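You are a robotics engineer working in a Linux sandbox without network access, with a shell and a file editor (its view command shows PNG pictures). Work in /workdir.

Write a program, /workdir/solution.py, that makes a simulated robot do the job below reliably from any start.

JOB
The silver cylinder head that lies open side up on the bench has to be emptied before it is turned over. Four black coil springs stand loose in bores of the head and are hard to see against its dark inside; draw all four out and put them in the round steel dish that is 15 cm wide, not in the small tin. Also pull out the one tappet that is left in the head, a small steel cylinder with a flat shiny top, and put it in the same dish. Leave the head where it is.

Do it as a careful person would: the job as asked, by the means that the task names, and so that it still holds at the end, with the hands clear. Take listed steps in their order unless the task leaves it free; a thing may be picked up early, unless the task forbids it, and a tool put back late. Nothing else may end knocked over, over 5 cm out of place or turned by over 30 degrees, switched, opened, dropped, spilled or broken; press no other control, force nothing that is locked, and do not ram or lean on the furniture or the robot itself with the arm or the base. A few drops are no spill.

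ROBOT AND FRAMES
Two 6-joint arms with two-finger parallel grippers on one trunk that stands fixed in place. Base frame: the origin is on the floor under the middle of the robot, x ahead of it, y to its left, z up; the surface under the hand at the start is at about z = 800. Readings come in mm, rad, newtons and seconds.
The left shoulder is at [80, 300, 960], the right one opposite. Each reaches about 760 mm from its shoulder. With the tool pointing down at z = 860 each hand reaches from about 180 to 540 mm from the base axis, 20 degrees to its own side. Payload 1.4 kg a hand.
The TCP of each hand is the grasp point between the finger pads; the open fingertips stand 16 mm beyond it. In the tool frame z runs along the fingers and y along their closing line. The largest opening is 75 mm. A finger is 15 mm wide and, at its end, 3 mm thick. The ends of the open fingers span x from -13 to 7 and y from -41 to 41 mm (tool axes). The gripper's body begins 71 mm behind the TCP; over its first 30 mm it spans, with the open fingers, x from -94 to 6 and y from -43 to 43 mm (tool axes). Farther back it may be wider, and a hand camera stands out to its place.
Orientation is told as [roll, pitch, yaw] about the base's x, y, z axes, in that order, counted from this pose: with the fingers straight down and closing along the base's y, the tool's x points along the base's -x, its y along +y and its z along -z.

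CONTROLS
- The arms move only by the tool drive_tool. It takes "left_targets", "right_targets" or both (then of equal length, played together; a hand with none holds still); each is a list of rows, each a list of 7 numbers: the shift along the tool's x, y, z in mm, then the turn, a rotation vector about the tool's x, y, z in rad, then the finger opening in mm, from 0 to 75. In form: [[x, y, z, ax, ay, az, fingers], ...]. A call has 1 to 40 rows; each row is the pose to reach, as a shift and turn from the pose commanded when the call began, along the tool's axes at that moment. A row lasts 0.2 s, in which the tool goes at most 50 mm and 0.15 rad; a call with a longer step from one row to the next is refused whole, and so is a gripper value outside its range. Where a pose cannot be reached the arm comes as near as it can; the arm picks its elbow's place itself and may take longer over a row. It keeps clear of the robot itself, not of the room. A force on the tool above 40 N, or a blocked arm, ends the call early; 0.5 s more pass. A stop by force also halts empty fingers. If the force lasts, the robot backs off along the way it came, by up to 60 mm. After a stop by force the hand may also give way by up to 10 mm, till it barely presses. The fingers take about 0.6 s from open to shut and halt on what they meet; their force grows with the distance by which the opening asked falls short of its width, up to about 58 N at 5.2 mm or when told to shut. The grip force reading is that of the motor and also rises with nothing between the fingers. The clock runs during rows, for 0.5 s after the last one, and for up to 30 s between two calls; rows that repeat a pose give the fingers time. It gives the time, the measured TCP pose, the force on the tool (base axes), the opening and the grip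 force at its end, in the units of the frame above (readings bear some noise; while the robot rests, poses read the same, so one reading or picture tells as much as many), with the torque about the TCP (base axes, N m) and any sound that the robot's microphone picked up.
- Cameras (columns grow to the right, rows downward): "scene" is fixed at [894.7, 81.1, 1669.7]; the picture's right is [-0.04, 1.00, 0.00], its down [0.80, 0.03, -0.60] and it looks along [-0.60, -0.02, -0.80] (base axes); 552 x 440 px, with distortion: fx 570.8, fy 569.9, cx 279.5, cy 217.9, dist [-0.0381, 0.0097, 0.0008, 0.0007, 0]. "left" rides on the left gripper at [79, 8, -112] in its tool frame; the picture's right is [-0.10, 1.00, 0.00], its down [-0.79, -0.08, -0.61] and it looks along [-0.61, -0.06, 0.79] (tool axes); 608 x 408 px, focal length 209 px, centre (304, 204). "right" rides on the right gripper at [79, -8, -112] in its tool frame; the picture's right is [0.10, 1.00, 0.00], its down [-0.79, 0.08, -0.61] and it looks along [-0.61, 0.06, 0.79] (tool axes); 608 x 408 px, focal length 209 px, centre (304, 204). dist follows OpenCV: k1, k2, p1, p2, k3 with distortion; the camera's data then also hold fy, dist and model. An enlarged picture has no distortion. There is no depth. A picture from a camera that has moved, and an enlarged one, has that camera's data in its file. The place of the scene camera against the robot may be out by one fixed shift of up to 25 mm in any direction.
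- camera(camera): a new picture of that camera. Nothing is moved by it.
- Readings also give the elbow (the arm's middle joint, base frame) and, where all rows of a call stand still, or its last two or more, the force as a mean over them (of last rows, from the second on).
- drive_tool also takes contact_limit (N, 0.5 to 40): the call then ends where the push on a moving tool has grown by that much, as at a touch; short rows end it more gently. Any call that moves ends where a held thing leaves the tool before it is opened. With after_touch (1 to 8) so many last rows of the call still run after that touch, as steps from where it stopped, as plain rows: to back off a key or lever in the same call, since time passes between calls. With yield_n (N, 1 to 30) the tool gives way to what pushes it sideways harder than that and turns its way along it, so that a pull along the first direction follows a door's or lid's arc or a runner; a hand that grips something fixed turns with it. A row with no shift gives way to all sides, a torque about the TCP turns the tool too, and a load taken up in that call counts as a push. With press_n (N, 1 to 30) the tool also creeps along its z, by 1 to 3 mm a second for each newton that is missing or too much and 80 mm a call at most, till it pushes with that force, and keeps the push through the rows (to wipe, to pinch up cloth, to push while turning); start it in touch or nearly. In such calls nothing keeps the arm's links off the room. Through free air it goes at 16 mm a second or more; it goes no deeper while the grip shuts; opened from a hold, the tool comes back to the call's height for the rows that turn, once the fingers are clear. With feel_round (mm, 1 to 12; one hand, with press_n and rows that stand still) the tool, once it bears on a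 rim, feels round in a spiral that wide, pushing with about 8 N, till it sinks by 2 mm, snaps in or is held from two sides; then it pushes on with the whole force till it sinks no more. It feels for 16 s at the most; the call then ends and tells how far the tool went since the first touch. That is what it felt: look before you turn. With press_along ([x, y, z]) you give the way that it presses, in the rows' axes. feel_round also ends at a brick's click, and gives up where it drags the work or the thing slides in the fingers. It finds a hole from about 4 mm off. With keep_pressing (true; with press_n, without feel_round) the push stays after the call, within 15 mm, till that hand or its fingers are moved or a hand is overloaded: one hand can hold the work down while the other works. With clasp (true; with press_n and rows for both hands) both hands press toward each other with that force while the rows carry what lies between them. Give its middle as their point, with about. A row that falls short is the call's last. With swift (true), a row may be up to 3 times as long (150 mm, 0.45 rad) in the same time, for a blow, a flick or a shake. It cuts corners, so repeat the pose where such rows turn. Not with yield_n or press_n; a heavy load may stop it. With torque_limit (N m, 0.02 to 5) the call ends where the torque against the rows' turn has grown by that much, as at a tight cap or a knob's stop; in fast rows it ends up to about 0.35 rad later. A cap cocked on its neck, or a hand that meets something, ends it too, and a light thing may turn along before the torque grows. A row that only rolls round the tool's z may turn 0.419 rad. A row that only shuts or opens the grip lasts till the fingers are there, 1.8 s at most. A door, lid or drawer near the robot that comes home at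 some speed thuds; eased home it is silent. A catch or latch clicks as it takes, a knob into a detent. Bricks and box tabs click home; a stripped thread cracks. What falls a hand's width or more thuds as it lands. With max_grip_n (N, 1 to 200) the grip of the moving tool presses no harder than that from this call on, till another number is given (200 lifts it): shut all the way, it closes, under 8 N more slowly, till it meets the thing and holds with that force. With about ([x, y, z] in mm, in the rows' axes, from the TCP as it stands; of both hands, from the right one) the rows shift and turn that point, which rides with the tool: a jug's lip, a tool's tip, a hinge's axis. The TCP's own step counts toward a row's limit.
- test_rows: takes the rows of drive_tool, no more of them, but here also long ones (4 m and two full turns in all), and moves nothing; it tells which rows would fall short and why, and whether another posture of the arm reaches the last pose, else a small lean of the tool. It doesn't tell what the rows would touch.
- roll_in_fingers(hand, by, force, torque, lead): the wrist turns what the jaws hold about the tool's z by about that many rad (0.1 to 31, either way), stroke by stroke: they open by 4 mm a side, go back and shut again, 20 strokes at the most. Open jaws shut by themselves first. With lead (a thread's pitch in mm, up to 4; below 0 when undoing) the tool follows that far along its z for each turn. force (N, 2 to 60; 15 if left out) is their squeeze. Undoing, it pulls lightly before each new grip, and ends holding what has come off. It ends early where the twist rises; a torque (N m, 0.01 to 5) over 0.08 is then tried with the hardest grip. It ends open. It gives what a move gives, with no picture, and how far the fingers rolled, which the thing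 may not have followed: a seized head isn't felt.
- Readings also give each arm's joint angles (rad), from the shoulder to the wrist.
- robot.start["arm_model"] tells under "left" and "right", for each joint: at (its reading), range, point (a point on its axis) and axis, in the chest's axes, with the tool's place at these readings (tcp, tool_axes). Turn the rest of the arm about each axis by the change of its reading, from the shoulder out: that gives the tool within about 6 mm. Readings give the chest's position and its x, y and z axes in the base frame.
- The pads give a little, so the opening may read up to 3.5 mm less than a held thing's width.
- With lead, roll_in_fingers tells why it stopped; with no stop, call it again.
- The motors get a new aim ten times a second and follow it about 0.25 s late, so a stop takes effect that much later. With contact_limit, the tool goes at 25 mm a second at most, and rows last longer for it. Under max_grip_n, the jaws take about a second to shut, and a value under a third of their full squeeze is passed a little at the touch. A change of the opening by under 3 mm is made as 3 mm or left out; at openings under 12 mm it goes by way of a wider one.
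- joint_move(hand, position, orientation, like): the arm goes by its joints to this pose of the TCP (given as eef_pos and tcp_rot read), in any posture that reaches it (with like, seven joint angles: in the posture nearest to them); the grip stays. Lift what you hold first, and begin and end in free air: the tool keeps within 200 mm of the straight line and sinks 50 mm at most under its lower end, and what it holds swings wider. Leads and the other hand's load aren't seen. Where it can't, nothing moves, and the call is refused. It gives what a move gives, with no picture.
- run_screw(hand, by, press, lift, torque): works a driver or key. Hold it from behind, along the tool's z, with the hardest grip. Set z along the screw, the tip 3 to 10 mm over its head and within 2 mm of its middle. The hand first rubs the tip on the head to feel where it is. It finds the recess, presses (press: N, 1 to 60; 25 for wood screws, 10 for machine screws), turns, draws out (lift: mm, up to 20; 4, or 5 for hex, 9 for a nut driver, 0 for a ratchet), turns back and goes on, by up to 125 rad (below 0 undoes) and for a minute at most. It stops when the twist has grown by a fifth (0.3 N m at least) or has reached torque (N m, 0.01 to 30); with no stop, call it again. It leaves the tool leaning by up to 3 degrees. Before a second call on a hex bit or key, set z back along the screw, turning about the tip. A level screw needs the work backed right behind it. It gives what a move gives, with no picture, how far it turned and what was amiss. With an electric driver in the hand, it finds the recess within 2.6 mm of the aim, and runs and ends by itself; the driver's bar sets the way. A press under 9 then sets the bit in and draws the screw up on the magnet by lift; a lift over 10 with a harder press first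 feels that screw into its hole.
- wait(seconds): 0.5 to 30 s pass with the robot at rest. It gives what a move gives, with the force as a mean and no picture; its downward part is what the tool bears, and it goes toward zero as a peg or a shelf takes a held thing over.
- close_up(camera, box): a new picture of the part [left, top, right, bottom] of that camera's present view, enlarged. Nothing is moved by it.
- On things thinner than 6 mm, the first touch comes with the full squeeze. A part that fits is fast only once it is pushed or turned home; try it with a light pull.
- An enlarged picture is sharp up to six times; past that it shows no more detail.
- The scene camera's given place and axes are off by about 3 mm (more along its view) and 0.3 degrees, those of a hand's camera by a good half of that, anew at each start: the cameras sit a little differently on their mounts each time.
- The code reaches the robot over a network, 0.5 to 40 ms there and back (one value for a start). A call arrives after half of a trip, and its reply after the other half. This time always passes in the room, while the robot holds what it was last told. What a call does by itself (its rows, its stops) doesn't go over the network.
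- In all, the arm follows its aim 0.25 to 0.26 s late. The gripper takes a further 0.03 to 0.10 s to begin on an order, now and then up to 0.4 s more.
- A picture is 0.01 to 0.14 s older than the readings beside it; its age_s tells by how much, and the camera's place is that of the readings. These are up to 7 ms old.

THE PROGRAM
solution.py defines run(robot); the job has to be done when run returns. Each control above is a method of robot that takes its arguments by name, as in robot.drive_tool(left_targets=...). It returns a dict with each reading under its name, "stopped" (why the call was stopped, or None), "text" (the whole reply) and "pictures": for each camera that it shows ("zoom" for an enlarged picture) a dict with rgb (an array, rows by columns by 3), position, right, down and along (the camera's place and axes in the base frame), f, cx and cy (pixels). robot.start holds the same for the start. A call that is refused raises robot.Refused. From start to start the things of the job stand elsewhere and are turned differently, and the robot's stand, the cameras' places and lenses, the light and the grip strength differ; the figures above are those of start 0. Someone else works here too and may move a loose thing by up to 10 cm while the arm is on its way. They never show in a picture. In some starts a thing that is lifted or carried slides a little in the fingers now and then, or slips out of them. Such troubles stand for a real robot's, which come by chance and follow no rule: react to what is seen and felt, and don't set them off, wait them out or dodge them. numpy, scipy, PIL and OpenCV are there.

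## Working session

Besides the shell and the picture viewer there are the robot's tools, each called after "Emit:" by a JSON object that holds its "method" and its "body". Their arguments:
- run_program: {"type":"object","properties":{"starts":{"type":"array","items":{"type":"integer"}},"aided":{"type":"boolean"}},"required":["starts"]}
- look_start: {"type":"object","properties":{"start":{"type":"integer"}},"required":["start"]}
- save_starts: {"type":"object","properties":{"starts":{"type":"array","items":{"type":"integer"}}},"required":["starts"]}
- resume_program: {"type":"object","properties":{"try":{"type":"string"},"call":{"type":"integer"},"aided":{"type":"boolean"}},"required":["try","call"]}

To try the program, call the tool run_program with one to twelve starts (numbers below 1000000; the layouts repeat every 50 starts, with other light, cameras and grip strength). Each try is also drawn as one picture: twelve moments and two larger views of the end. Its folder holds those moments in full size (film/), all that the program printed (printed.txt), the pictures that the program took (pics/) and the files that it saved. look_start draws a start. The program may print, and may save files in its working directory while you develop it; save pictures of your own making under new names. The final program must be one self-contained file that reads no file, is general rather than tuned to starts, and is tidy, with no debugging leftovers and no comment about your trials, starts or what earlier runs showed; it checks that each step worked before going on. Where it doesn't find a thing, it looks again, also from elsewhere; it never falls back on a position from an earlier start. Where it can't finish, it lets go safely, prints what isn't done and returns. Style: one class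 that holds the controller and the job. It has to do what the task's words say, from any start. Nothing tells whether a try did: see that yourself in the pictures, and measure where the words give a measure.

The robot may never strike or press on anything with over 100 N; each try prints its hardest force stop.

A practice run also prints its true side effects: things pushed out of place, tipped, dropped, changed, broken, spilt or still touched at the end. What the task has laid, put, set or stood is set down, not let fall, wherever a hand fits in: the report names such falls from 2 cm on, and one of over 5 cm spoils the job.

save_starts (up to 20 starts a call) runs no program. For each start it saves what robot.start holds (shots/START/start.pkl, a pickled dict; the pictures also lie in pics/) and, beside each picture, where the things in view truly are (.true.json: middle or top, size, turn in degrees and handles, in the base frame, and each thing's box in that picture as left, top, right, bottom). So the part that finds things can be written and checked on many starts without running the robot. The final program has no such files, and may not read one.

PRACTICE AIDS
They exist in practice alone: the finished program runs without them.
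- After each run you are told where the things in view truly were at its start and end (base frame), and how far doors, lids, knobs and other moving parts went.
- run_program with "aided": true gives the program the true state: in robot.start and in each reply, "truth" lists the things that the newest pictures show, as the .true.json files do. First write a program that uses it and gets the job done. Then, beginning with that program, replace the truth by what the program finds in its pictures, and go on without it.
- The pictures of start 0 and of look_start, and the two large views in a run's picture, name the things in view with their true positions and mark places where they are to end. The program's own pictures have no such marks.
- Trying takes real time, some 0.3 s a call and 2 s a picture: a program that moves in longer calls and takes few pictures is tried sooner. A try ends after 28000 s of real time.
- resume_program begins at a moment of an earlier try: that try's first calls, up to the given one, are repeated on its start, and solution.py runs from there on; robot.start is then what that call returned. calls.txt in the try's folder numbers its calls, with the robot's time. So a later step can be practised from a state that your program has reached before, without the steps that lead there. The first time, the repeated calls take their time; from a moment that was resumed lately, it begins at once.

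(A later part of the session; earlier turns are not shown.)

```bash
cd /workdir && ls dev && wc -l dev/core.py && sed -n 1,400p dev/core.py
```

```text
ba.pkl
ba.py
chk.py
circ.py
clr.py
clr2.py
core.py
core_t.py
core_v1.py
core_v2.py
core_v3.py
core_v4.py
core_v5.py
core_v6.py
core_v7.py
db.py
ends.py
err.pkl
exp.py
exp2.py
exp_drop.py
exp_drop2.py
exp_drop3.py
final.py
final_v1.py
fing.py
fp.py
ho.py
hs.py
hs2.py
jo.py
jo2.py
jo3.py
jo4.py
jq.py
lay.py
lib0.py
m0.png
m1.png
m2.png
m3.png
meas.py
mg.py
mg2.py
mk.sh
mont.py
rect.py
rep.py
rp.py
rq.py
seq.py
sl.py
summ.py
syn.py
t1.py
t1.txt
t119.py
t119b.py
t2.py
t3.py
t4.py
tb.py
tc.py
td.py
td2.py
tf.py
tg.py
tg2.py
th.py
tl.py
tl2.py
tl3.py
tl4.py
tp.py
tp2.py
track.py
ts.py
v.png
v2.png
v58.py
vd.py
vh.py
vs.py
vs2.py
wrap.py
1125 dev/core.py
"""Empties the cylinder head: four springs and a tappet go from their bores into the steel dish.

The hand cameras are fitted to the edges of the head and of the dish, which corrects the arms' readings.
Lengths are in mm and angles in rad."""
from types import SimpleNamespace

import cv2
import numpy as np
from scipy.optimize import least_squares
from scipy.spatial.distance import cdist
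from scipy.spatial.transform import Rotation

UP = np.array([0., 0., 1.])
TOOL_DOWN = np.diag([-1., 1., -1.])
JOINTS = [0, 1, 3, 4, 5, 6]
# How far each joint may be from its reading, as a standard deviation.
JOINT_DOUBT = np.radians([0.7, 0.7, 1., 5., 3., 3.])
BENCH_Z = 800.
PLAN_STEP = 3.
PLAN = np.stack(np.meshgrid(np.arange(250, 950, PLAN_STEP), np.arange(-650, 650, PLAN_STEP), [0.], indexing="ij"),
                -1)[:, :, 0]

# The head's own frame: z = 0 is its gasket face, y runs along the first row of bores.
GASKET_Z = BENCH_Z + 130.
SADDLES = (-175.1, -87.55, 0., 87.55, 177.1)
ROWS = (0., 97.6)
SCALLOP = ((-33.2, 6), (-33.2, 21), (-37.8, 38), (-37.8, 49.5), (-33.2, 66), (-33.2, 81.5))
BORES = [np.array([x, y + d, 0.]) for x in ROWS for y in SADDLES[:4] for d in (26.3, 61.3)]
BORE_TOP, BORE_FLOOR = -22., -35.
# draw and take: how far the right and the left fingers reach over their ends of the part.
SPRING = SimpleNamespace(name="spring", count=4, radius=11.4, length=43., draw=14., take=21., opening=31.)
TAPPET = SimpleNamespace(name="tappet", count=1, radius=13.9, length=24., draw=9., take=15., opening=34.)
COIL_PITCH = 6.7
FINGERTIP = np.array([6.5, 0., 16.])

DISH_RADIUS, DISH_FLOOR_RADIUS, DISH_RIM_Z, DISH_DEPTH = 74., 62., BENCH_Z + 42., 28.5
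# Where the parts are stood in the dish, in their order: away from the shoulder and across.
SPOTS = ((30., -21.), (30., 21.), (-3., -37.), (-3., 36.), (-23., 0.))

# Parts pass from hand to hand end to end, with the fingers crossed and the left camera facing the ceiling.
MEETING = np.array([490., 15., 1180.])
PASS_WAY = np.array([np.cos(1.7), np.sin(1.7), 0.])
LEFT_LEAN = np.cos(0.85) * np.cross(PASS_WAY, UP) + np.sin(0.85) * UP
RIGHT_LEAN = np.cross(PASS_WAY, LEFT_LEAN)
TAKE_TILT = 0.7
PASS_BOX = (179, 53, 429, 221)

REST = {"left": np.array([430., 260., 1100.]), "right": np.array([430., -260., 1100.])}
MOST_GRASPS, MOST_SETBACKS = 5, 10


def unit(v):
    return v / (np.linalg.norm(v, axis=-1, keepdims=True) + 1e-12)


def turn(vector):
    return cv2.Rodrigues(np.asarray(vector, float))[0]


def turn_vector(matrix):
    return Rotation.from_matrix(matrix).as_rotvec()


def eased(count):
    shares = np.arange(1, count + 1) / count
    return shares - 0.3 * np.sin(2 * np.pi * shares) / (2 * np.pi)


def heading(azimuth):
    return np.stack([np.cos(azimuth), np.sin(azimuth), 0 * azimuth], -1)


def attitude(azimuth, tilt):
    """Tool axes with a level closing line and the fingers leaning out from straight down."""
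    return turn(azimuth * UP) @ turn([0., -tilt, 0.]) @ TOOL_DOWN


def holding(way, lean, tilt):
    """Tool axes that point a part along way, if it was gripped with that tilt."""
    return np.column_stack([-lean, np.cross(lean, way), way]) @ turn([0., -tilt, 0.])


def giving_tilt(way):
    """The tilt of a part that points along way in tool axes, as far as the right arm can make up for it."""
    return np.clip(np.arctan2(way[0], way[2]), 0.3, 1.2)


# ---------------------------------------------------------------- pictures

def make_view(picture):
    axes = np.array([picture["right"], picture["down"], picture["along"]]).T
    rgb = np.asarray(picture["rgb"])
    grey = cv2.GaussianBlur(rgb.astype(np.float32).mean(2), (0, 0), 0.5)
    free = np.zeros(grey.shape, np.uint8)
    free[2:-2, 2:-2] = 1
    return SimpleNamespace(rgb=rgb, grey=grey, free=free, f=picture["f"],
                           centre=np.array([picture["cx"], picture["cy"]]) - 0.5,
                           size=np.array(grey.shape[::-1]),
                           position=np.array(picture["position"], float),
                           axes=Rotation.from_matrix(axes).as_matrix())


def pitched(view, pitch):
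    """The view as it would be if the camera looked higher by pitch than it is thought to."""
    axes = turn(pitch * unit(np.cross(view.axes[:, 2], UP))) @ view.axes
    return SimpleNamespace(**{**vars(view), "axes": axes})


def pixels(view, in_camera):
    return in_camera[..., :2] / np.maximum(in_camera[..., 2:], 1.) * view.f + view.centre


def project(view, points):
    return pixels(view, (points - view.position) @ view.axes)


def sample(image, at, border=0.):
    flat = np.ascontiguousarray(at.reshape(-1, at.shape[-2], 2), np.float32)
    values = cv2.remap(image, flat, None, cv2.INTER_LINEAR, borderValue=border)
    return values.reshape(at.shape[:-1] + image.shape[2:])


def hand_hulls(opening):
    """Corner points of the two fingers and of the gripper's body, in tool axes."""
    finger = np.array([[6.5, 0, 16], [-6, 0, 16], [6.5, 3, 16], [-6, 3, 16], [6.5, 0, -60],
                       [6.5, 25, -55], [-70, 25, -55], [-70, 0, -60]]) + [0, opening / 2, 0]
    body = np.array([[x, y, z] for x in (-94, 8) for y in (-62, 62) for z in (-56, -80)], float)
    return finger, finger * [1, -1, 1], body


def hide_hand(view, position, axes, opening, margin=0.04):
    for hull in hand_hulls(opening):
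        at = np.clip(project(view, position + hull @ axes.T), -5000, 5000)
        outline = cv2.convexHull(at.astype(np.int32))
        cv2.fillConvexPoly(view.free, outline, 0)
        cv2.polylines(view.free, [outline], True, 0, max(1, int(view.f * margin)))


def find_edges(view, at, normal, reach, signed):
    """Offset and strength of the best edge along each normal; signed: bright to dark only."""
    steps = np.arange(-reach - 1, reach + 1.01, 0.25)
    line = at[:, None] + normal[:, None] * steps[:, None]
    if signed:
        profile = sample(view.grey, line)
        step = profile[:, :-8] - profile[:, 8:]
    else:
        profile = sample(view.rgb, line).astype(np.float32)
        step = np.abs(profile[:, :-8] - profile[:, 8:]).mean(2)
    steps, row = steps[4:-4], np.arange(len(at))
    best = np.clip(np.argmax(step * (1 - 0.4 * (steps / reach) ** 2), 1), 1, len(steps) - 2)
    for _ in range(2):
        climb = 1 * (step[row, best + 1] > step[row, best]) - (step[row, best - 1] > step[row, best])
        best = np.clip(best + climb, 1, len(steps) - 2)
    before, peak, after = (step[row, best + k] for k in (-1, 0, 1))
    shift = np.clip((before - after) / np.minimum(2 * (before - 2 * peak + after), -1e-3), -1, 1)
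    return steps[best] + 0.25 * shift, peak


def fit_outline(view, outline, guess, spread, reaches, signed=True, contrast=50.):
    """Fit the parameters of outline(x) -> (points, tangents, outward) in camera axes to edges.

    Returns the parameters, the summed weight of the edges that agree, and their share."""
    x, spread, bloom = np.array(guess, float), np.array(spread, float), 0.
    for reach in reaches:
        points, tangent, outward = outline(x)
        at = pixels(view, points)
        normal = unit((pixels(view, points + 0.5 * tangent) - at)[:, ::-1] * [1, -1])
        across = ((pixels(view, points + outward) - at) * normal).sum(1)
        normal *= np.sign(across)[:, None]
        seen = (points[:, 2] > 30) & (sample(view.free, at[None])[0] > 0)
        if seen.sum() < 12:
            return x, 0., 0.
        at, normal = at[seen], normal[seen]
        offset, strength = find_edges(view, at, normal, reach, signed)
        worth = np.clip(strength / contrast - 0.3, 0, 1)
        worth *= np.clip(2.3 * np.abs(across[seen]), 0.2, 1)
        slopes = [((pixels(view, outline(x + d)[0][seen]) - at) * normal).sum(1) * 100
                  for d in np.diag(spread / 100)]
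        slopes = np.column_stack(slopes + [np.full(len(at), 0.3 * signed)])
        pull = np.r_[(x - guess) / spread, 0.]
        change = np.r_[np.zeros(len(x)), bloom]
        for _ in range(5):
            weight = worth / (1 + ((offset - slopes @ change) / (0.35 * reach)) ** 2) ** 2
            weighted = slopes.T * weight
            change = np.linalg.solve(weighted @ slopes + np.eye(len(pull)), weighted @ offset - pull)
        x, bloom = x + change[:-1] * spread, change[-1]
    return x, weight.sum(), weight.mean()


def seen_from(view, axes, origin):
    return view.axes.T @ axes, view.axes.T @ (origin - view.position)


def fit_pose(view, edges, axes, origin, spread, reaches, **options):
    """Refine a thing's pose in camera axes by its edges; spread: turns of the camera, shifts of the thing."""
    points, tangent, outward = (part @ axes.T for part in edges)

    def outline(x):
        turned = turn(x[:3]).T
        return (points + origin + axes @ x[3:]) @ turned, tangent @ turned, outward @ turned

    x, support, share = fit_outline(view, outline, np.zeros(6), spread, reaches, **options)
    return SimpleNamespace(axes=turn(x[:3]) @ axes, origin=turn(x[:3]) @ (origin + axes @ x[3:]),
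                           support=support, share=share)


def best_fit(fits):
    return max(fits, key=lambda fit: fit.support)


def from_above(view, image, height, border):
    """The image spread out over the plan of the bench, as if all of it lay at one height."""
    return sample(image, project(view, PLAN + height * UP), border)


# ---------------------------------------------------------------- the head

def head_edges():
    """Points on the edges of the bright gasket face and saddles, with the way to the dark side."""
    edges = []

    def line(start, end, dark, spacing):
        start, end = np.array(start, float), np.array(end, float)
        count = max(1, int(np.linalg.norm(end - start) / spacing))
        edges.extend((start + (end - start) * (k + 0.5) / count, dark) for k in range(count))

    def hole(x, y):
        for angle in np.arange(8) * np.pi / 4:
            out = np.array([np.cos(angle), np.sin(angle)])
            edges.append(([x, y] + 3.1 * out, -out))

    for y in SADDLES:
        for row in ROWS:
            for side in (-1, 1):
                hole(row + side * 18.85, y)
                line((row + side * 24.5, y - 6), (row + side * 24.5, y + 6), (side, 0), 3)
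                for face in (-1, 1):
                    line((row + side * 14, y + face * 6.8), (row + side * 24, y + face * 6.8), (0, face), 3)
    for y in SADDLES[1:4] + (187.1,):
        hole(-42, y)
        hole(149.4, y)
    for y in SADDLES[:4]:
        for (x0, y0), (x1, y1) in zip(SCALLOP, SCALLOP[1:]):
            line((x0, y + y0), (x1, y + y1), unit(np.array([y1 - y0, x0 - x1])), 6)
        line((141.65, y + 6), (141.65, y + 81), (-1, 0), 7)
    line((-25, 189.2), (135, 189.2), (0, -1), 7)
    line((20, -184.9), (78, -184.9), (0, 1), 7)
    points, dark = (np.pad(np.array(column, float), ((0, 0), (0, 1))) for column in zip(*edges))
    return points, np.cross(UP, dark), dark


def head_patches():
    """Points of the head's top that are bright (weight above 0) or dark (below 0)."""
    rim = [(x, y) for x in (-38.5, 146) for y in np.arange(-180, 190, 9)]
    rim += [(x, y) for y in (-190, 194) for x in np.arange(-30, 141, 9)]
    posts = [(row + x, y + d) for y in SADDLES for row in ROWS for x in (-22, -15, 15, 22) for d in (-4, 4)]
    dark = [(x, y + d) for y in SADDLES[:4] for d in np.arange(18, 72, 10.5)
            for x in (-25, -12, 22, 35, 48, 61, 74, 122, 132)]
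    dark += [(x, y) for y in SADDLES for x in (36, 48, 60)]
    weights = np.repeat([1., 1.2, -1.], [len(rim), len(posts), len(dark)])
    return np.pad(np.array(rim + posts + dark, float), ((0, 0), (0, 1))), weights


def head_posts():
    """Upright posts (x, y, top, radius) that stand for the head's rim, saddles and plug tubes."""
    rim = [(x, y, 0, 6.5) for y in np.arange(-190, 196, 4)
           for x in (np.interp(y % SADDLES[3], *np.transpose(SCALLOP)[::-1]) - 6.5, 148.2)]
    rim += [(x, y, 0, 6.5) for y in (-191.4, 195.7) for x in np.arange(-38, 148, 4)]
    saddles = [(row + x, y + d, -np.sqrt(max(12.5 ** 2 - (abs(x) + 3) ** 2, 0)), 3)
               for row in ROWS for y in SADDLES for x in np.linspace(-21.5, 21.5, 15) for d in (-3.8, 3.8)]
    return np.array(rim + saddles + [(48.4, y, 0, 14.7) for y in (-131, -43.7, 43.7, 131)])


HEAD_EDGES, HEAD_PATCHES, HEAD_POSTS = head_edges(), head_patches(), head_posts()


def whiteness(view):
    least = view.rgb.min(2).astype(np.float32)
    white = np.clip((least - 45) / max(0.7 * np.percentile(least, 98) - 45, 20), 0, 1).astype(np.float32)
    white[view.free == 0] = 0.3
    return white


def head_guesses(view, axes, origin, spread):
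    """The most head-like poses (in camera axes) round a prior one, by a narrowing random search."""
    points, weights = HEAD_PATCHES
    in_camera = points @ axes.T + origin
    at = pixels(view, in_camera)
    near = (in_camera[:, 2] > 30) & (at > -40).all(1) & (at < view.size + 40).all(1)
    points, weights = points[near].astype(np.float32), weights[near]
    if min((weights > 0).sum(), (weights < 0).sum()) < 20:
        return []
    weights = weights / np.where(weights > 0, weights[weights > 0].sum(), -weights[weights < 0].sum())
    white, random = whiteness(view), np.random.default_rng(0)
    changes = random.normal(size=(6000, 6)) * spread
    for blur, scatter, keep in ((4, .35, 150), (2.5, .2, 100), (1.5, .1, 60), (1, .05, 40), (1, 0, 8)):
        turns = Rotation.from_rotvec(changes[:, :3]).as_matrix()
        all_axes = turns @ axes
        origins = np.einsum("nij,nj->ni", turns, origin + changes[:, 3:] @ axes.T)
        at = pixels(view, points @ all_axes.transpose(0, 2, 1).astype(np.float32)
                    + origins[:, None].astype(np.float32))
        score = sample(cv2.GaussianBlur(white, (0, 0), blur), at, 0.3) @ weights
        best = np.argsort(0.002 * ((changes / spread) ** 2).sum(1) - score)[:keep]
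        children = np.repeat(changes[best], 3000 // keep, 0)
        changes = np.vstack([changes[best], children + random.normal(size=children.shape) * spread * scatter])
    return list(zip(all_axes[best], origins[best]))


def locate_head(view, axes, origin, slack):
    """The head's pose in camera axes, if it is within about slack of a pose in the base frame."""
    prior, spread = seen_from(view, axes, origin), [0.1] * 3 + [15] * 3
    guesses = [prior] + head_guesses(view, *prior, np.repeat([slack / 200, slack], 3))
    best = best_fit(fit_pose(view, HEAD_EDGES, *guess, spread, (7, 5, 3.5, 2.5, 2, 2)) for guess in guesses)
    return fit_pose(view, HEAD_EDGES, best.axes, best.origin, spread, (2.5, 2, 2, 1.5, 1.5))


def head_places(views):
    """The likeliest pairs of a view and a pose of the head anywhere on the bench."""
    points, weights = HEAD_PATCHES
    places = []
    for view in views:
        white = cv2.GaussianBlur(from_above(view, whiteness(view), GASKET_Z, 0.3) - 0.3, (0, 0), 1.5)
        for yaw in np.arange(72) * np.pi / 36:
            axes, kernel = turn(yaw * UP), np.zeros((181, 181), np.float32)
            cells = 90 + np.round(points @ axes.T / PLAN_STEP).astype(int)
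            np.add.at(kernel, (cells[:, 0], cells[:, 1]), weights)
            score = cv2.filter2D(white, -1, kernel, borderType=cv2.BORDER_CONSTANT)
            places.append((score.max(), view, axes, PLAN.reshape(-1, 3)[score.argmax()] + GASKET_Z * UP))
    return [place[1:] for place in sorted(places, key=lambda place: -place[0])[:14]]


def bore_looks(view, axes, origin, bore):
    """How grey a bore's mouth is and how bright the place of a tappet's top, against the gasket face."""
    def colours(points):
        return sample(view.rgb.astype(np.float32), project(view, origin + points[None] @ axes.T), (np.nan,) * 3)[0]

    points, weights = HEAD_PATCHES
    face = np.nanmedian(colours(points[weights > 0]), 0)
    rings = [radius * heading(np.arange(2 * radius) * np.pi / radius) + bore for radius in (3, 6, 9, 12)]
    mouth = colours(np.vstack(rings) + BORE_TOP * UP) / face
    top = colours(np.vstack(rings[:3]) + (BORE_FLOOR + TAPPET.length) * UP) / face
    return np.percentile(mouth @ [-1, 0, 2], 70), np.percentile(top[:, 0], 25)


def stance(part, bore, offset=np.zeros(3), axis=UP, spare=0.):
    """How a part stands at a bore: shifted from its seat, leaning, and in need of some spare opening."""
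    middle = bore + (BORE_FLOOR + part.length / 2) * UP + offset
    spine = middle + np.linspace(0, part.length / 2, 4)[:, None] * axis + part.radius * np.hypot(*axis[:2]) * UP
    return SimpleNamespace(part=part, middle=middle, axis=axis, opening=part.opening + spare,
                           posts=np.column_stack([spine, np.full(4, part.radius)]))


def spring_stances(bore):
    """A spring either stands in its bore or leans on the bore's lip."""
    ways = heading(np.arange(24) * np.pi / 12)
    return [stance(SPRING, bore, offset) for offset in [np.zeros(3), *(2 * ways[::6])]] + [
        stance(SPRING, bore, 8.5 * way + 2.5 * UP, np.sin(lean) * way + np.cos(lean) * UP)
        for way in ways for lean in (0.55, 0.75, 0.95, 1.15)]


def coil_scores(view, axes, origin, stances):
    """How well the picture shows coils on the near side of a spring in each of the stances."""
    grey = cv2.GaussianBlur(np.log(view.grey + 15), (0, 0), 0.8)
    slope = np.dstack(np.gradient(grey)[::-1]) * (view.grey < 0.6 * np.percentile(view.grey, 90))[..., None]
    slope /= np.hypot(np.linalg.norm(slope, axis=2, keepdims=True), 0.04)
    stripes = np.clip(grey - cv2.GaussianBlur(grey, (0, 0), 6), -0.3, 0.3)
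    height, angle = np.meshgrid(np.arange(-8., 22), np.arange(-1.4, 1.41, 0.1))
    wave = np.exp(1j * (2 * np.pi * height / COIL_PITCH - angle))
    scores = []
    for guess in stances:
        side = unit(np.cross(guess.axis, (view.position - origin) @ axes - guess.middle))
        frame = np.array([np.cross(side, guess.axis), side, guess.axis]) @ axes.T
        at, onward = (project(view, origin + axes @ guess.middle
                              + (10.5 * heading(angle + step) + (height + step)[..., None] * UP) @ frame)
                      for step in (0, 0.01))
        wire, seen = unit(onward - at), sample(slope, at)
        across, along = (seen * wire[..., ::-1]) @ [1, -1], (seen * wire).sum(2)
        scores.append((np.abs(across) - 2.5 * np.abs(along)).mean() + 2.5 * abs((sample(stripes, at) * wave).mean()))
    return scores


# ---------------------------------------------------------------- the dish

def clear_of_rim(floor, camera, margin):
    """Which points of the floor show to a camera; both are given from the rim's middle."""
    sight = floor + (camera - floor) * DISH_DEPTH / (camera[2] + DISH_DEPTH)
    return np.linalg.norm(sight, axis=-1) < DISH_RADIUS - margin


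def dish_edges(camera):
    """The rim, and as much of the floor's edge as shows from a camera at this offset from the rim's middle."""
    out = heading(np.arange(90) * np.pi / 45)
    floor = DISH_FLOOR_RADIUS * out - DISH_DEPTH * UP
    shown = clear_of_rim(floor, camera, 2)
    outward = np.vstack([out, out[shown]])
    return np.vstack([DISH_RADIUS * out, floor[shown]]), np.cross(UP, outward), outward


def locate_dish(view, middle):
    """The dish's pose in camera axes, if its rim's middle is near a point in the base frame."""
```

```bash
cd /workdir && sed -n 400,780p dev/core.py
```

```text
    """The dish's pose in camera axes, if its rim's middle is near a point in the base frame."""
    axes, origin = seen_from(view, np.eye(3), middle)
    for slack in (8, 5):
        reaches = np.geomspace(max(slack * view.f / np.linalg.norm(origin), 3), 2, 6)
        fit = fit_pose(view, dish_edges(-origin @ axes), axes, origin, [0.04] * 3 + [15, 15, 3], reaches,
                       signed=False, contrast=20.)
        axes, origin = fit.axes, fit.origin
    return fit


def dish_places(view):
    """The likeliest places for the rim's middle anywhere on the bench."""
    grey = np.where(view.free > 0, np.log(view.grey + 20), np.nan).astype(np.float32)
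    along_x, along_y = np.gradient(from_above(view, grey, DISH_RIM_Z, np.nan))
    slope = np.nan_to_num(along_x + 1j * along_y)
    doubled = slope ** 2 / (np.abs(slope) ** 2 + 0.06 ** 2)
    offset = PLAN_STEP * (np.arange(-30, 31)[:, None] + 1j * np.arange(-30, 31))
    ring = np.exp(2j * np.angle(offset) - ((np.abs(offset) - DISH_RADIUS + 3) / 8) ** 2)
    score = sum(cv2.filter2D(part(doubled), -1, part(ring), borderType=cv2.BORDER_CONSTANT)
                for part in (np.real, np.imag))
    peaks = np.flatnonzero(score == cv2.dilate(score, np.ones((9, 9))))
    return PLAN.reshape(-1, 3)[peaks[np.argsort(-score.flat[peaks])[:5]]] + DISH_RIM_Z * UP


def covered_area(view, dish):
    """How many square mm of the dish's smooth floor are hidden by things with sharp detail."""
    plan = np.stack(np.meshgrid(*[np.arange(-60, 60, 0.5)] * 2, [-DISH_DEPTH]), -1)[:, :, 0]
    floor = np.log(sample(view.grey, project(view, dish + plan)) + 20)
    sharp = np.abs(cv2.GaussianBlur(floor, (0, 0), 1) - cv2.GaussianBlur(floor, (0, 0), 3)) > 0.05
    sharp &= clear_of_rim(plan, view.position - dish, 7)
    sharp &= np.linalg.norm(plan[..., :2], axis=2) < DISH_FLOOR_RADIUS - 7
    filled = cv2.morphologyEx(sharp.astype(np.uint8), cv2.MORPH_CLOSE, np.ones((13, 13)))
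    return cv2.morphologyEx(filled, cv2.MORPH_OPEN, np.ones((7, 7))).sum() / 4


# ---------------------------------------------------------------- the fingers and what they hold

def finger_points(opening):
    """Points on both faces of both fingers, in tool axes."""
    z = np.arange(16, -31, -2.)
    back = np.interp(z, [-30, -18, -6, 6, 14, 16], [-45.5, -35.8, -26.2, -15.9, -6.5, -4.5])
    thickness = np.interp(z, [-28, -20, -8, 4, 16], [14.8, 11.5, 7, 5, 3])
    return np.vstack([np.column_stack([x, side * (opening / 2 + face), z])
                      for x in np.linspace(back, 6.5, 6) for side in (-1, 1) for face in (0 * z, thickness)])


def clearance(points, posts):
    """How far the points stay from the posts when they are lowered to their places."""
    gaps = cdist(points[:, :2], posts[:, :2]) - posts[:, 3]
    return np.maximum(gaps, points[:, 2:] - posts[:, 2]).min(initial=np.inf)


def finger_outline(opening):
    """The outline of the fingers' ends as their own camera sees it, with the way into the fingers."""
    outer = np.array([[6.5, 3.0, 15], [6.5, 3.9, 10], [6.5, 5.0, 4], [6.5, 6.0, -2], [6.5, 7.0, -8],
                      [6.5, 8.9, -14], [6.5, 11.5, -20], [6.5, 14.8, -28]])
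    end = np.array([[6.5, 0.4, 16], [6.5, 2.2, 16]])
    tip = np.array([[5.5, -0.1, 16], [-3.5, -0.1, 16]])
    inner = np.array([[-6.5, 0, 14], [-15.9, 0.3, 6], [-26.2, 0.8, -6], [-35.8, 1.3, -18], [-45.5, 1.8, -30]])
    parts = []
    for corners, inward, count in ((outer, (0, -1, 0), 4), (end, (0, 0, -1), 3),
                                   (tip, (0, 1, 0), 6), (inner, (0, 1, 0), 6)):
        for a, b in zip(corners, corners[1:]):
            parts += [(a + (b - a) * (k + 0.5) / count + [0, opening / 2, 0], unit(b - a), inward)
                      for k in range(count)]
    one = np.array(parts, float)
    return np.vstack([one, one * [1, -1, 1]]).transpose(1, 0, 2)


def rays(view, at):
    return np.concatenate([(at - view.centre) / view.f, np.ones_like(at[..., :1])], -1) @ view.axes.T


def change_between(view, empty):
    """How much each pixel differs from the empty view, allowing for exposure and for a drift of the camera."""
    now, before = (np.log(cv2.GaussianBlur(v.rgb.astype(np.float32), (0, 0), 1.) + 20) for v in (view, empty))
    now -= np.median(now - before, axis=(0, 1))
    room = view.position + 1200 * rays(view, np.stack(np.meshgrid(*map(np.arange, view.size)), -1).astype(float))
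    drifted, near = sample(before, np.clip(project(empty, room), 0, empty.size - 1)), np.ones((5, 5))
    return np.min([np.maximum(now - cv2.dilate(image, near), cv2.erode(image, near) - now).max(2)
                   for image in (before, drifted)], 0)


def narrowest(points):
    """The least width of nearly upright points, their middle and lower end, and the ways across and along them."""
    hull = cv2.convexHull(points.astype(np.float32))[:, 0]
    angles = np.arange(-0.6, 0.61, 0.01)
    across = np.column_stack([np.cos(angles), -np.sin(angles)])
    across = across[np.argmin(np.ptp(hull @ across.T, axis=0))]
    along = np.array([-across[1], across[0]])
    width = np.ptp(hull @ across)
    return width, (hull @ across).min() + width / 2, (hull @ along).min(), across, along


def find_part_end(view, empty, part, end, axis):
    """The middle of the free end of a part that has come into the empty view near end."""
    foot = end + axis * ((view.position - end) @ axis)
    distance, ahead = np.linalg.norm(foot - view.position), unit(foot - view.position)
    side = np.cross(axis, ahead)
    grid = np.stack(np.meshgrid(np.arange(-62, 62, 0.2), np.arange(-45, 55, 0.2) + (end - foot) @ axis), -1)
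    change = sample(change_between(view, empty), project(view, foot + grid @ [side, axis]))
    mask = change > np.maximum(0.14, 0.35 * cv2.dilate(change, np.ones((9, 9))))
    mask = cv2.morphologyEx(mask.astype(np.uint8), cv2.MORPH_OPEN, np.ones((6, 6)))
    count, labels, stats, _ = cv2.connectedComponentsWithStats(cv2.dilate(mask, np.ones((15, 15))))
    if count < 2:
        return None
    points = grid[(labels == 1 + np.argmax(stats[1:, cv2.CC_STAT_AREA])) & (mask > 0)]
    heights = points[:, 1] - points[:, 1].min()
    ends = [narrowest(points[heights < min(length, 0.62 * part.length)]) for length in (27, 21, 16)]
    width, middle, tip, across, along = next(end for end in ends if end[0] < 1.15 * ends[-1][0])
    scale = np.hypot(2 * part.radius / width, part.radius / distance)
    tip *= scale + np.sign(tip) * part.radius / distance
    if not 0.75 < scale < 1.33:
        return None
    return view.position + ahead * distance * scale + (across * middle * scale + along * tip) @ [side, axis]


class HeadEmptier:
    """The right hand draws the parts out of the head; the left takes them over and stands them in the dish."""

    def __init__(self, robot):
        self.robot = robot
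        self.state = robot.start
        self.arms = {hand: self.make_arm(hand) for hand in ("left", "right")}
        self.head_axes = self.head_origin = self.dish = None
        self.in_bores = [None] * len(BORES)
        self.grasps = [[] for _ in BORES]
        self.emptied = set()
        self.hands_offset = np.zeros(3)
        self.due = [SPRING] * SPRING.count + [TAPPET] * TAPPET.count
        self.sent, self.stood, self.covered = None, 0, 0.
        self.setbacks = 0

    # ------------------------------------------------------------ kinematics

    def make_arm(self, hand):
        model, chest = self.state["arm_model"][hand], np.array(self.state["chest position"])
        return SimpleNamespace(
            at=np.array(model["at"])[JOINTS], limits=np.array(model["range"])[JOINTS],
            points=np.array(model["point"])[JOINTS] + chest, axes=unit(np.array(model["axis"])[JOINTS]),
            tcp=np.array(model["tcp"]) + chest,
            tool=Rotation.from_matrix(np.array(model["tool_axes"]).T).as_matrix(),
            command=self.reading(hand), opening=75., load=None, camera=None,
            sightings=[], offsets=np.zeros(6), shift=np.zeros(3), twist=np.eye(3))

    def forward(self, hand, angles):
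        arm = self.arms[hand]
        rotation, offset, axes, points = np.eye(3), np.zeros(3), [], []
        for axis, point, angle in zip(arm.axes, arm.points, angles - arm.at):
            axes.append(rotation @ axis)
            points.append(rotation @ point + offset)
            joint = turn(axis * angle)
            offset = offset + rotation @ (point - joint @ point)
            rotation = rotation @ joint
        tcp = rotation @ arm.tcp + offset
        return tcp, rotation @ arm.tool, np.vstack([np.cross(axes, tcp - points).T, np.transpose(axes)])

    def inverse(self, hand, position, axes, offsets=0.):
        """Joint angles for a pose and their least room to a limit; the room is below 0 if there are none."""
        arm, scale = self.arms[hand], np.repeat([1., 200.], 3)
        low, high = arm.limits.T
        low = np.maximum(low, [-9, -9, 0.5, -9, -9, -9])
        angles = np.array([self.bearing(hand, position), 0.8, 1.6, 0., 1.57, 0.])
        for _ in range(50):
            tcp, tool, slopes = self.forward(hand, angles + offsets)
            error = np.r_[position - tcp, turn_vector(axes @ tool.T)] * scale
            if np.linalg.norm(error) < 0.1:
                return angles, min((angles - low).min(), (high - angles).min())
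            slopes = slopes * scale[:, None]
            step = np.linalg.solve(slopes.T @ slopes + 25 * np.eye(6), slopes.T @ error)
            angles = np.clip(angles + step * min(1, 0.4 / np.abs(step).max()), low - 0.2, high + 0.2)
        return angles, -1.

    def bearing(self, hand, point):
        offset = point - self.arms[hand].points[0]
        return np.arctan2(offset[1], offset[0])

    def posture(self, hand, position, axes):
        """The joint readings at which the tool truly has a pose, and their least room to a limit."""
        arm = self.arms[hand]
        return self.inverse(hand, position - arm.shift, arm.twist.T @ axes, arm.offsets)

    def reaches(self, hand, axes, *positions):
        return all(self.posture(hand, position, axes)[1] > 0.15 for position in positions)

    def within_reach(self, hand, position, axes):
        """The position, drawn back toward the shoulder as far as it takes to reach it."""
        nearer = (position - back * heading(self.bearing(hand, position)) for back in range(0, 120, 4))
        return next((place for place in nearer if self.reaches(hand, axes, place)), position)

    # ------------------------------------------------------------ motion

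    def reading(self, hand):
        axes = Rotation.from_euler("xyz", self.state[hand + "_tcp_rot"]).as_matrix() @ TOOL_DOWN
        return np.array(self.state[hand + "_eef_pos"], float), axes

    def angles(self, hand):
        return np.array(self.state[hand + "_joint angles"])[JOINTS]

    def pose(self, hand):
        """Where the tool truly is: the reading, corrected by what its camera has seen."""
        arm, (position, axes) = self.arms[hand], self.reading(hand)
        told, true = (self.forward(hand, self.angles(hand) + offsets) for offsets in (0., arm.offsets))
        return position + true[0] - told[0] + arm.shift, arm.twist @ true[1] @ told[1].T @ axes

    def play(self, hand, path):
        """Command a list of poses, and make sure that nothing was hit or lost on the way."""
        arm = self.arms[hand]
        for first in range(0, len(path), 40):
            poses, (origin, frame) = path[first:first + 40], arm.command
            rows = [[*map(float, np.r_[(position - origin) @ frame, turn_vector(frame.T @ axes)]), arm.opening]
                    for position, axes in poses]
            self.state = self.robot.drive_tool(**{hand + "_targets": rows})
            cut_short = self.state["stopped"] or "out of reach" in self.state["text"]
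            arm.command = self.reading(hand) if cut_short else poses[-1]
            self.check_loads()
            if self.state["stopped"]:
                raise RuntimeError(self.state["stopped"])
            if cut_short:
                return

    def check_loads(self):
        for hand, arm in self.arms.items():
            if arm.load and self.state[hand + "_opening"] < arm.load.part.radius:
                part, arm.load = arm.load.part, None
                raise RuntimeError(f"a {part.name} slipped out of the {hand} hand")

    def travel(self, hand, position, axes):
        """Lead the tool to a pose by turning all joints evenly."""
        start, end = self.inverse(hand, *self.arms[hand].command)[0], self.posture(hand, position, axes)[0]
        count = 3 + int(max(np.abs(end - start).sum() / 0.16, np.abs(end - start).max() / 0.06))
        self.play(hand, [self.forward(hand, start + (end - start) * share)[:2] for share in eased(count)])

    def move(self, hand, position, axes, pace=12.):
        """Lead the tool along a straight line, by about pace mm a row."""
        origin, frame = self.arms[hand].command
        position, axes, _ = self.forward(hand, self.posture(hand, position, axes)[0])
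        self.nudge(hand, position - origin, turn_vector(axes @ frame.T), pace)

    def nudge(self, hand, offset, swing=np.zeros(3), pace=12.):
        origin, frame = self.arms[hand].command
        count = 1 + int(1.3 * max(np.linalg.norm(offset), 250 * np.linalg.norm(swing)) / pace)
        self.play(hand, [(origin + offset * share, turn(swing * share) @ frame) for share in eased(count)])

    def rise(self, hand, height):
        position, axes = self.pose(hand)
        self.nudge(hand, self.within_reach(hand, position + height * UP, axes) - position, pace=10.)

    def close_in(self, hand, miss, way, gap):
        """Step to gap short of the goal, but never back along way: the joints jump where they reverse."""
        self.nudge(hand, miss - way * min(gap, miss @ way), pace=7.)

    def fingertip(self, hand):
        position, axes = self.pose(hand)
        return position + axes @ FINGERTIP

    def set_fingers(self, hand, opening):
        arm = self.arms[hand]
        arm.opening = float(opening)
        self.play(hand, [arm.command] * 2)
        return self.state[hand + "_opening"]

    def grip(self, hand, part, spare=0.):
        """Shut the fingers; tells whether something as wide as the part is between them."""
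        return -4.5 < self.set_fingers(hand, 0) - 2 * part.radius < 3 + spare

    def release(self, hand):
        arm = self.arms[hand]
        part, arm.load = arm.load.part, None
        self.set_fingers(hand, 2 * part.radius + 12)

    # ------------------------------------------------------------ looking

    def settle(self):
        """Wait until the arms have come to rest, so that a picture and the readings agree."""
        for _ in range(5):
            before = {hand: self.angles(hand) for hand in self.arms}
            self.state = self.robot.wait(seconds=0.5)
            if all(np.abs(self.angles(hand) - before[hand]).max() < 0.004 for hand in before):
                break
        self.check_loads()

    def look(self, hand, box=None):
        self.settle()
        if box is None:
            view = make_view(self.robot.camera(camera=hand)["pictures"][hand])
        else:
            view = make_view(self.robot.close_up(camera=hand, box=[int(v) for v in box])["pictures"]["zoom"])
        arm, (position, axes) = self.arms[hand], self.reading(hand)
        view.in_tool = arm.camera or ((view.position - position) @ axes, axes.T @ view.axes)
        position, axes = self.pose(hand)
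        view.position, view.axes = position + axes @ view.in_tool[0], axes @ view.in_tool[1]
        if arm.camera:
            hide_hand(view, position, axes, self.state[hand + "_opening"])
        return view

    def calibrate_camera(self, hand):
        """Find where the camera sits on its mount, from the outline of the fingers against the room."""
        best, found = 0., None
        for tilt, azimuth in ((1.65, 0.3), (1.85, 0.), (1.4, 0.15)):
            self.travel(hand, REST[hand], attitude(azimuth, tilt))
            view = self.look(hand, (204, 140, 404, 274))
            points, tangent, inward = finger_outline(self.state[hand + "_opening"])
            place, axes = view.in_tool

            def outline(x):
                return (points - place - x) @ axes, tangent @ axes, inward @ axes

            offset, _, share = fit_outline(view, outline, np.zeros(3), [4.] * 3, (24, 16, 10, 6, 4, 3, 2.5))
            self.note("mount", hand, offset, share)
            if share >= best:
                best, found = share, (place + offset, axes)
            if share > 0.5:
                break
        self.arms[hand].camera = found

    def aim_camera(self, hand, target, height, swing=1.):
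        """Bring the hand's camera to a height over target where the fingers do not hide it."""
        azimuth = swing * self.bearing(hand, target)
        for tilt in np.arange(0.3, 1.3, 0.05):
            axes = attitude(azimuth, tilt)
            position = (target + height * (UP - np.tan(tilt + 0.24) * heading(azimuth))
                        - axes @ self.arms[hand].camera[0])
            if self.reaches(hand, axes, position):
                self.travel(hand, position, axes)
                return

    def look_closely(self, hand, points):
        """An enlarged picture that takes in the points, as far as the camera sees them."""
        place, axes = self.arms[hand].camera
        position, tool = self.pose(hand)
        lens = self.robot.start["pictures"][hand]
        size = np.array(np.shape(lens["rgb"])[1::-1])
        in_camera = ((points - position) @ tool - place) @ axes
        at = in_camera[:, :2] / np.maximum(in_camera[:, 2:], 1.) * lens["f"] + [lens["cx"], lens["cy"]]
        span = size * np.clip((np.ptp(at, axis=0) / size).max(), 0.2, 1)
        corner = np.clip((at.min(0) + at.max(0) - span) / 2, 0, size - span)
        return self.look(hand, np.r_[corner, corner + span])

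    def fit_offsets(self, hand):
        """Joint offsets under which all that the hand has sighted is level and at its known height.

        The position is taken to read right in the posture in which the arm began."""
        arm = self.arms[hand]

        def shift(offsets):
            return arm.tcp - self.forward(hand, arm.at + offsets)[0]

        def misfit(scaled):
            errors, lift = list(scaled), shift(scaled * JOINT_DOUBT)[2]
            for angles, up, origin, height in arm.sightings:
                position, axes, _ = self.forward(hand, angles + scaled * JOINT_DOUBT)
                errors += [*axes[:2] @ up / 0.01, (position[2] + lift + axes[2] @ origin - height) / 3]
            return errors

        arm.offsets = JOINT_DOUBT * least_squares(misfit, arm.offsets / JOINT_DOUBT, loss="soft_l1", f_scale=2).x
        arm.shift, arm.twist = shift(arm.offsets), np.eye(3)

    def anchor(self, hand, fit, height):
        """The pose of a level thing of known height; it corrects the readings of the hand that saw it."""
        arm, (place, camera) = self.arms[hand], self.arms[hand].camera
        up, origin = camera @ fit.axes[:, 2], place + camera @ fit.origin
        arm.sightings.append((self.angles(hand), up, origin, height))
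        self.fit_offsets(hand)
        position, axes = self.pose(hand)
        arm.twist = turn(np.cross(axes @ up, UP))
        origin = position + arm.twist @ axes @ origin
        lift = (height - origin[2]) * UP
        arm.shift = arm.shift + lift
        self.note("anchor", hand, fit.support, fit.share, origin, np.degrees(turn_vector(arm.twist)), np.degrees(arm.offsets))
        return arm.twist @ axes @ camera @ fit.axes, origin + lift

    def likely_views(self, hand):
        """A new picture under each pitch that the camera may have."""
        view, count = self.look(hand), 1 if self.arms[hand].sightings else 4
        return [pitched(view, 0.055 * step) for step in range(-count, count + 1)]

    def on_head(self, points):
        return self.head_origin + points @ self.head_axes.T

    def sight_head(self, slack, least_share):
```

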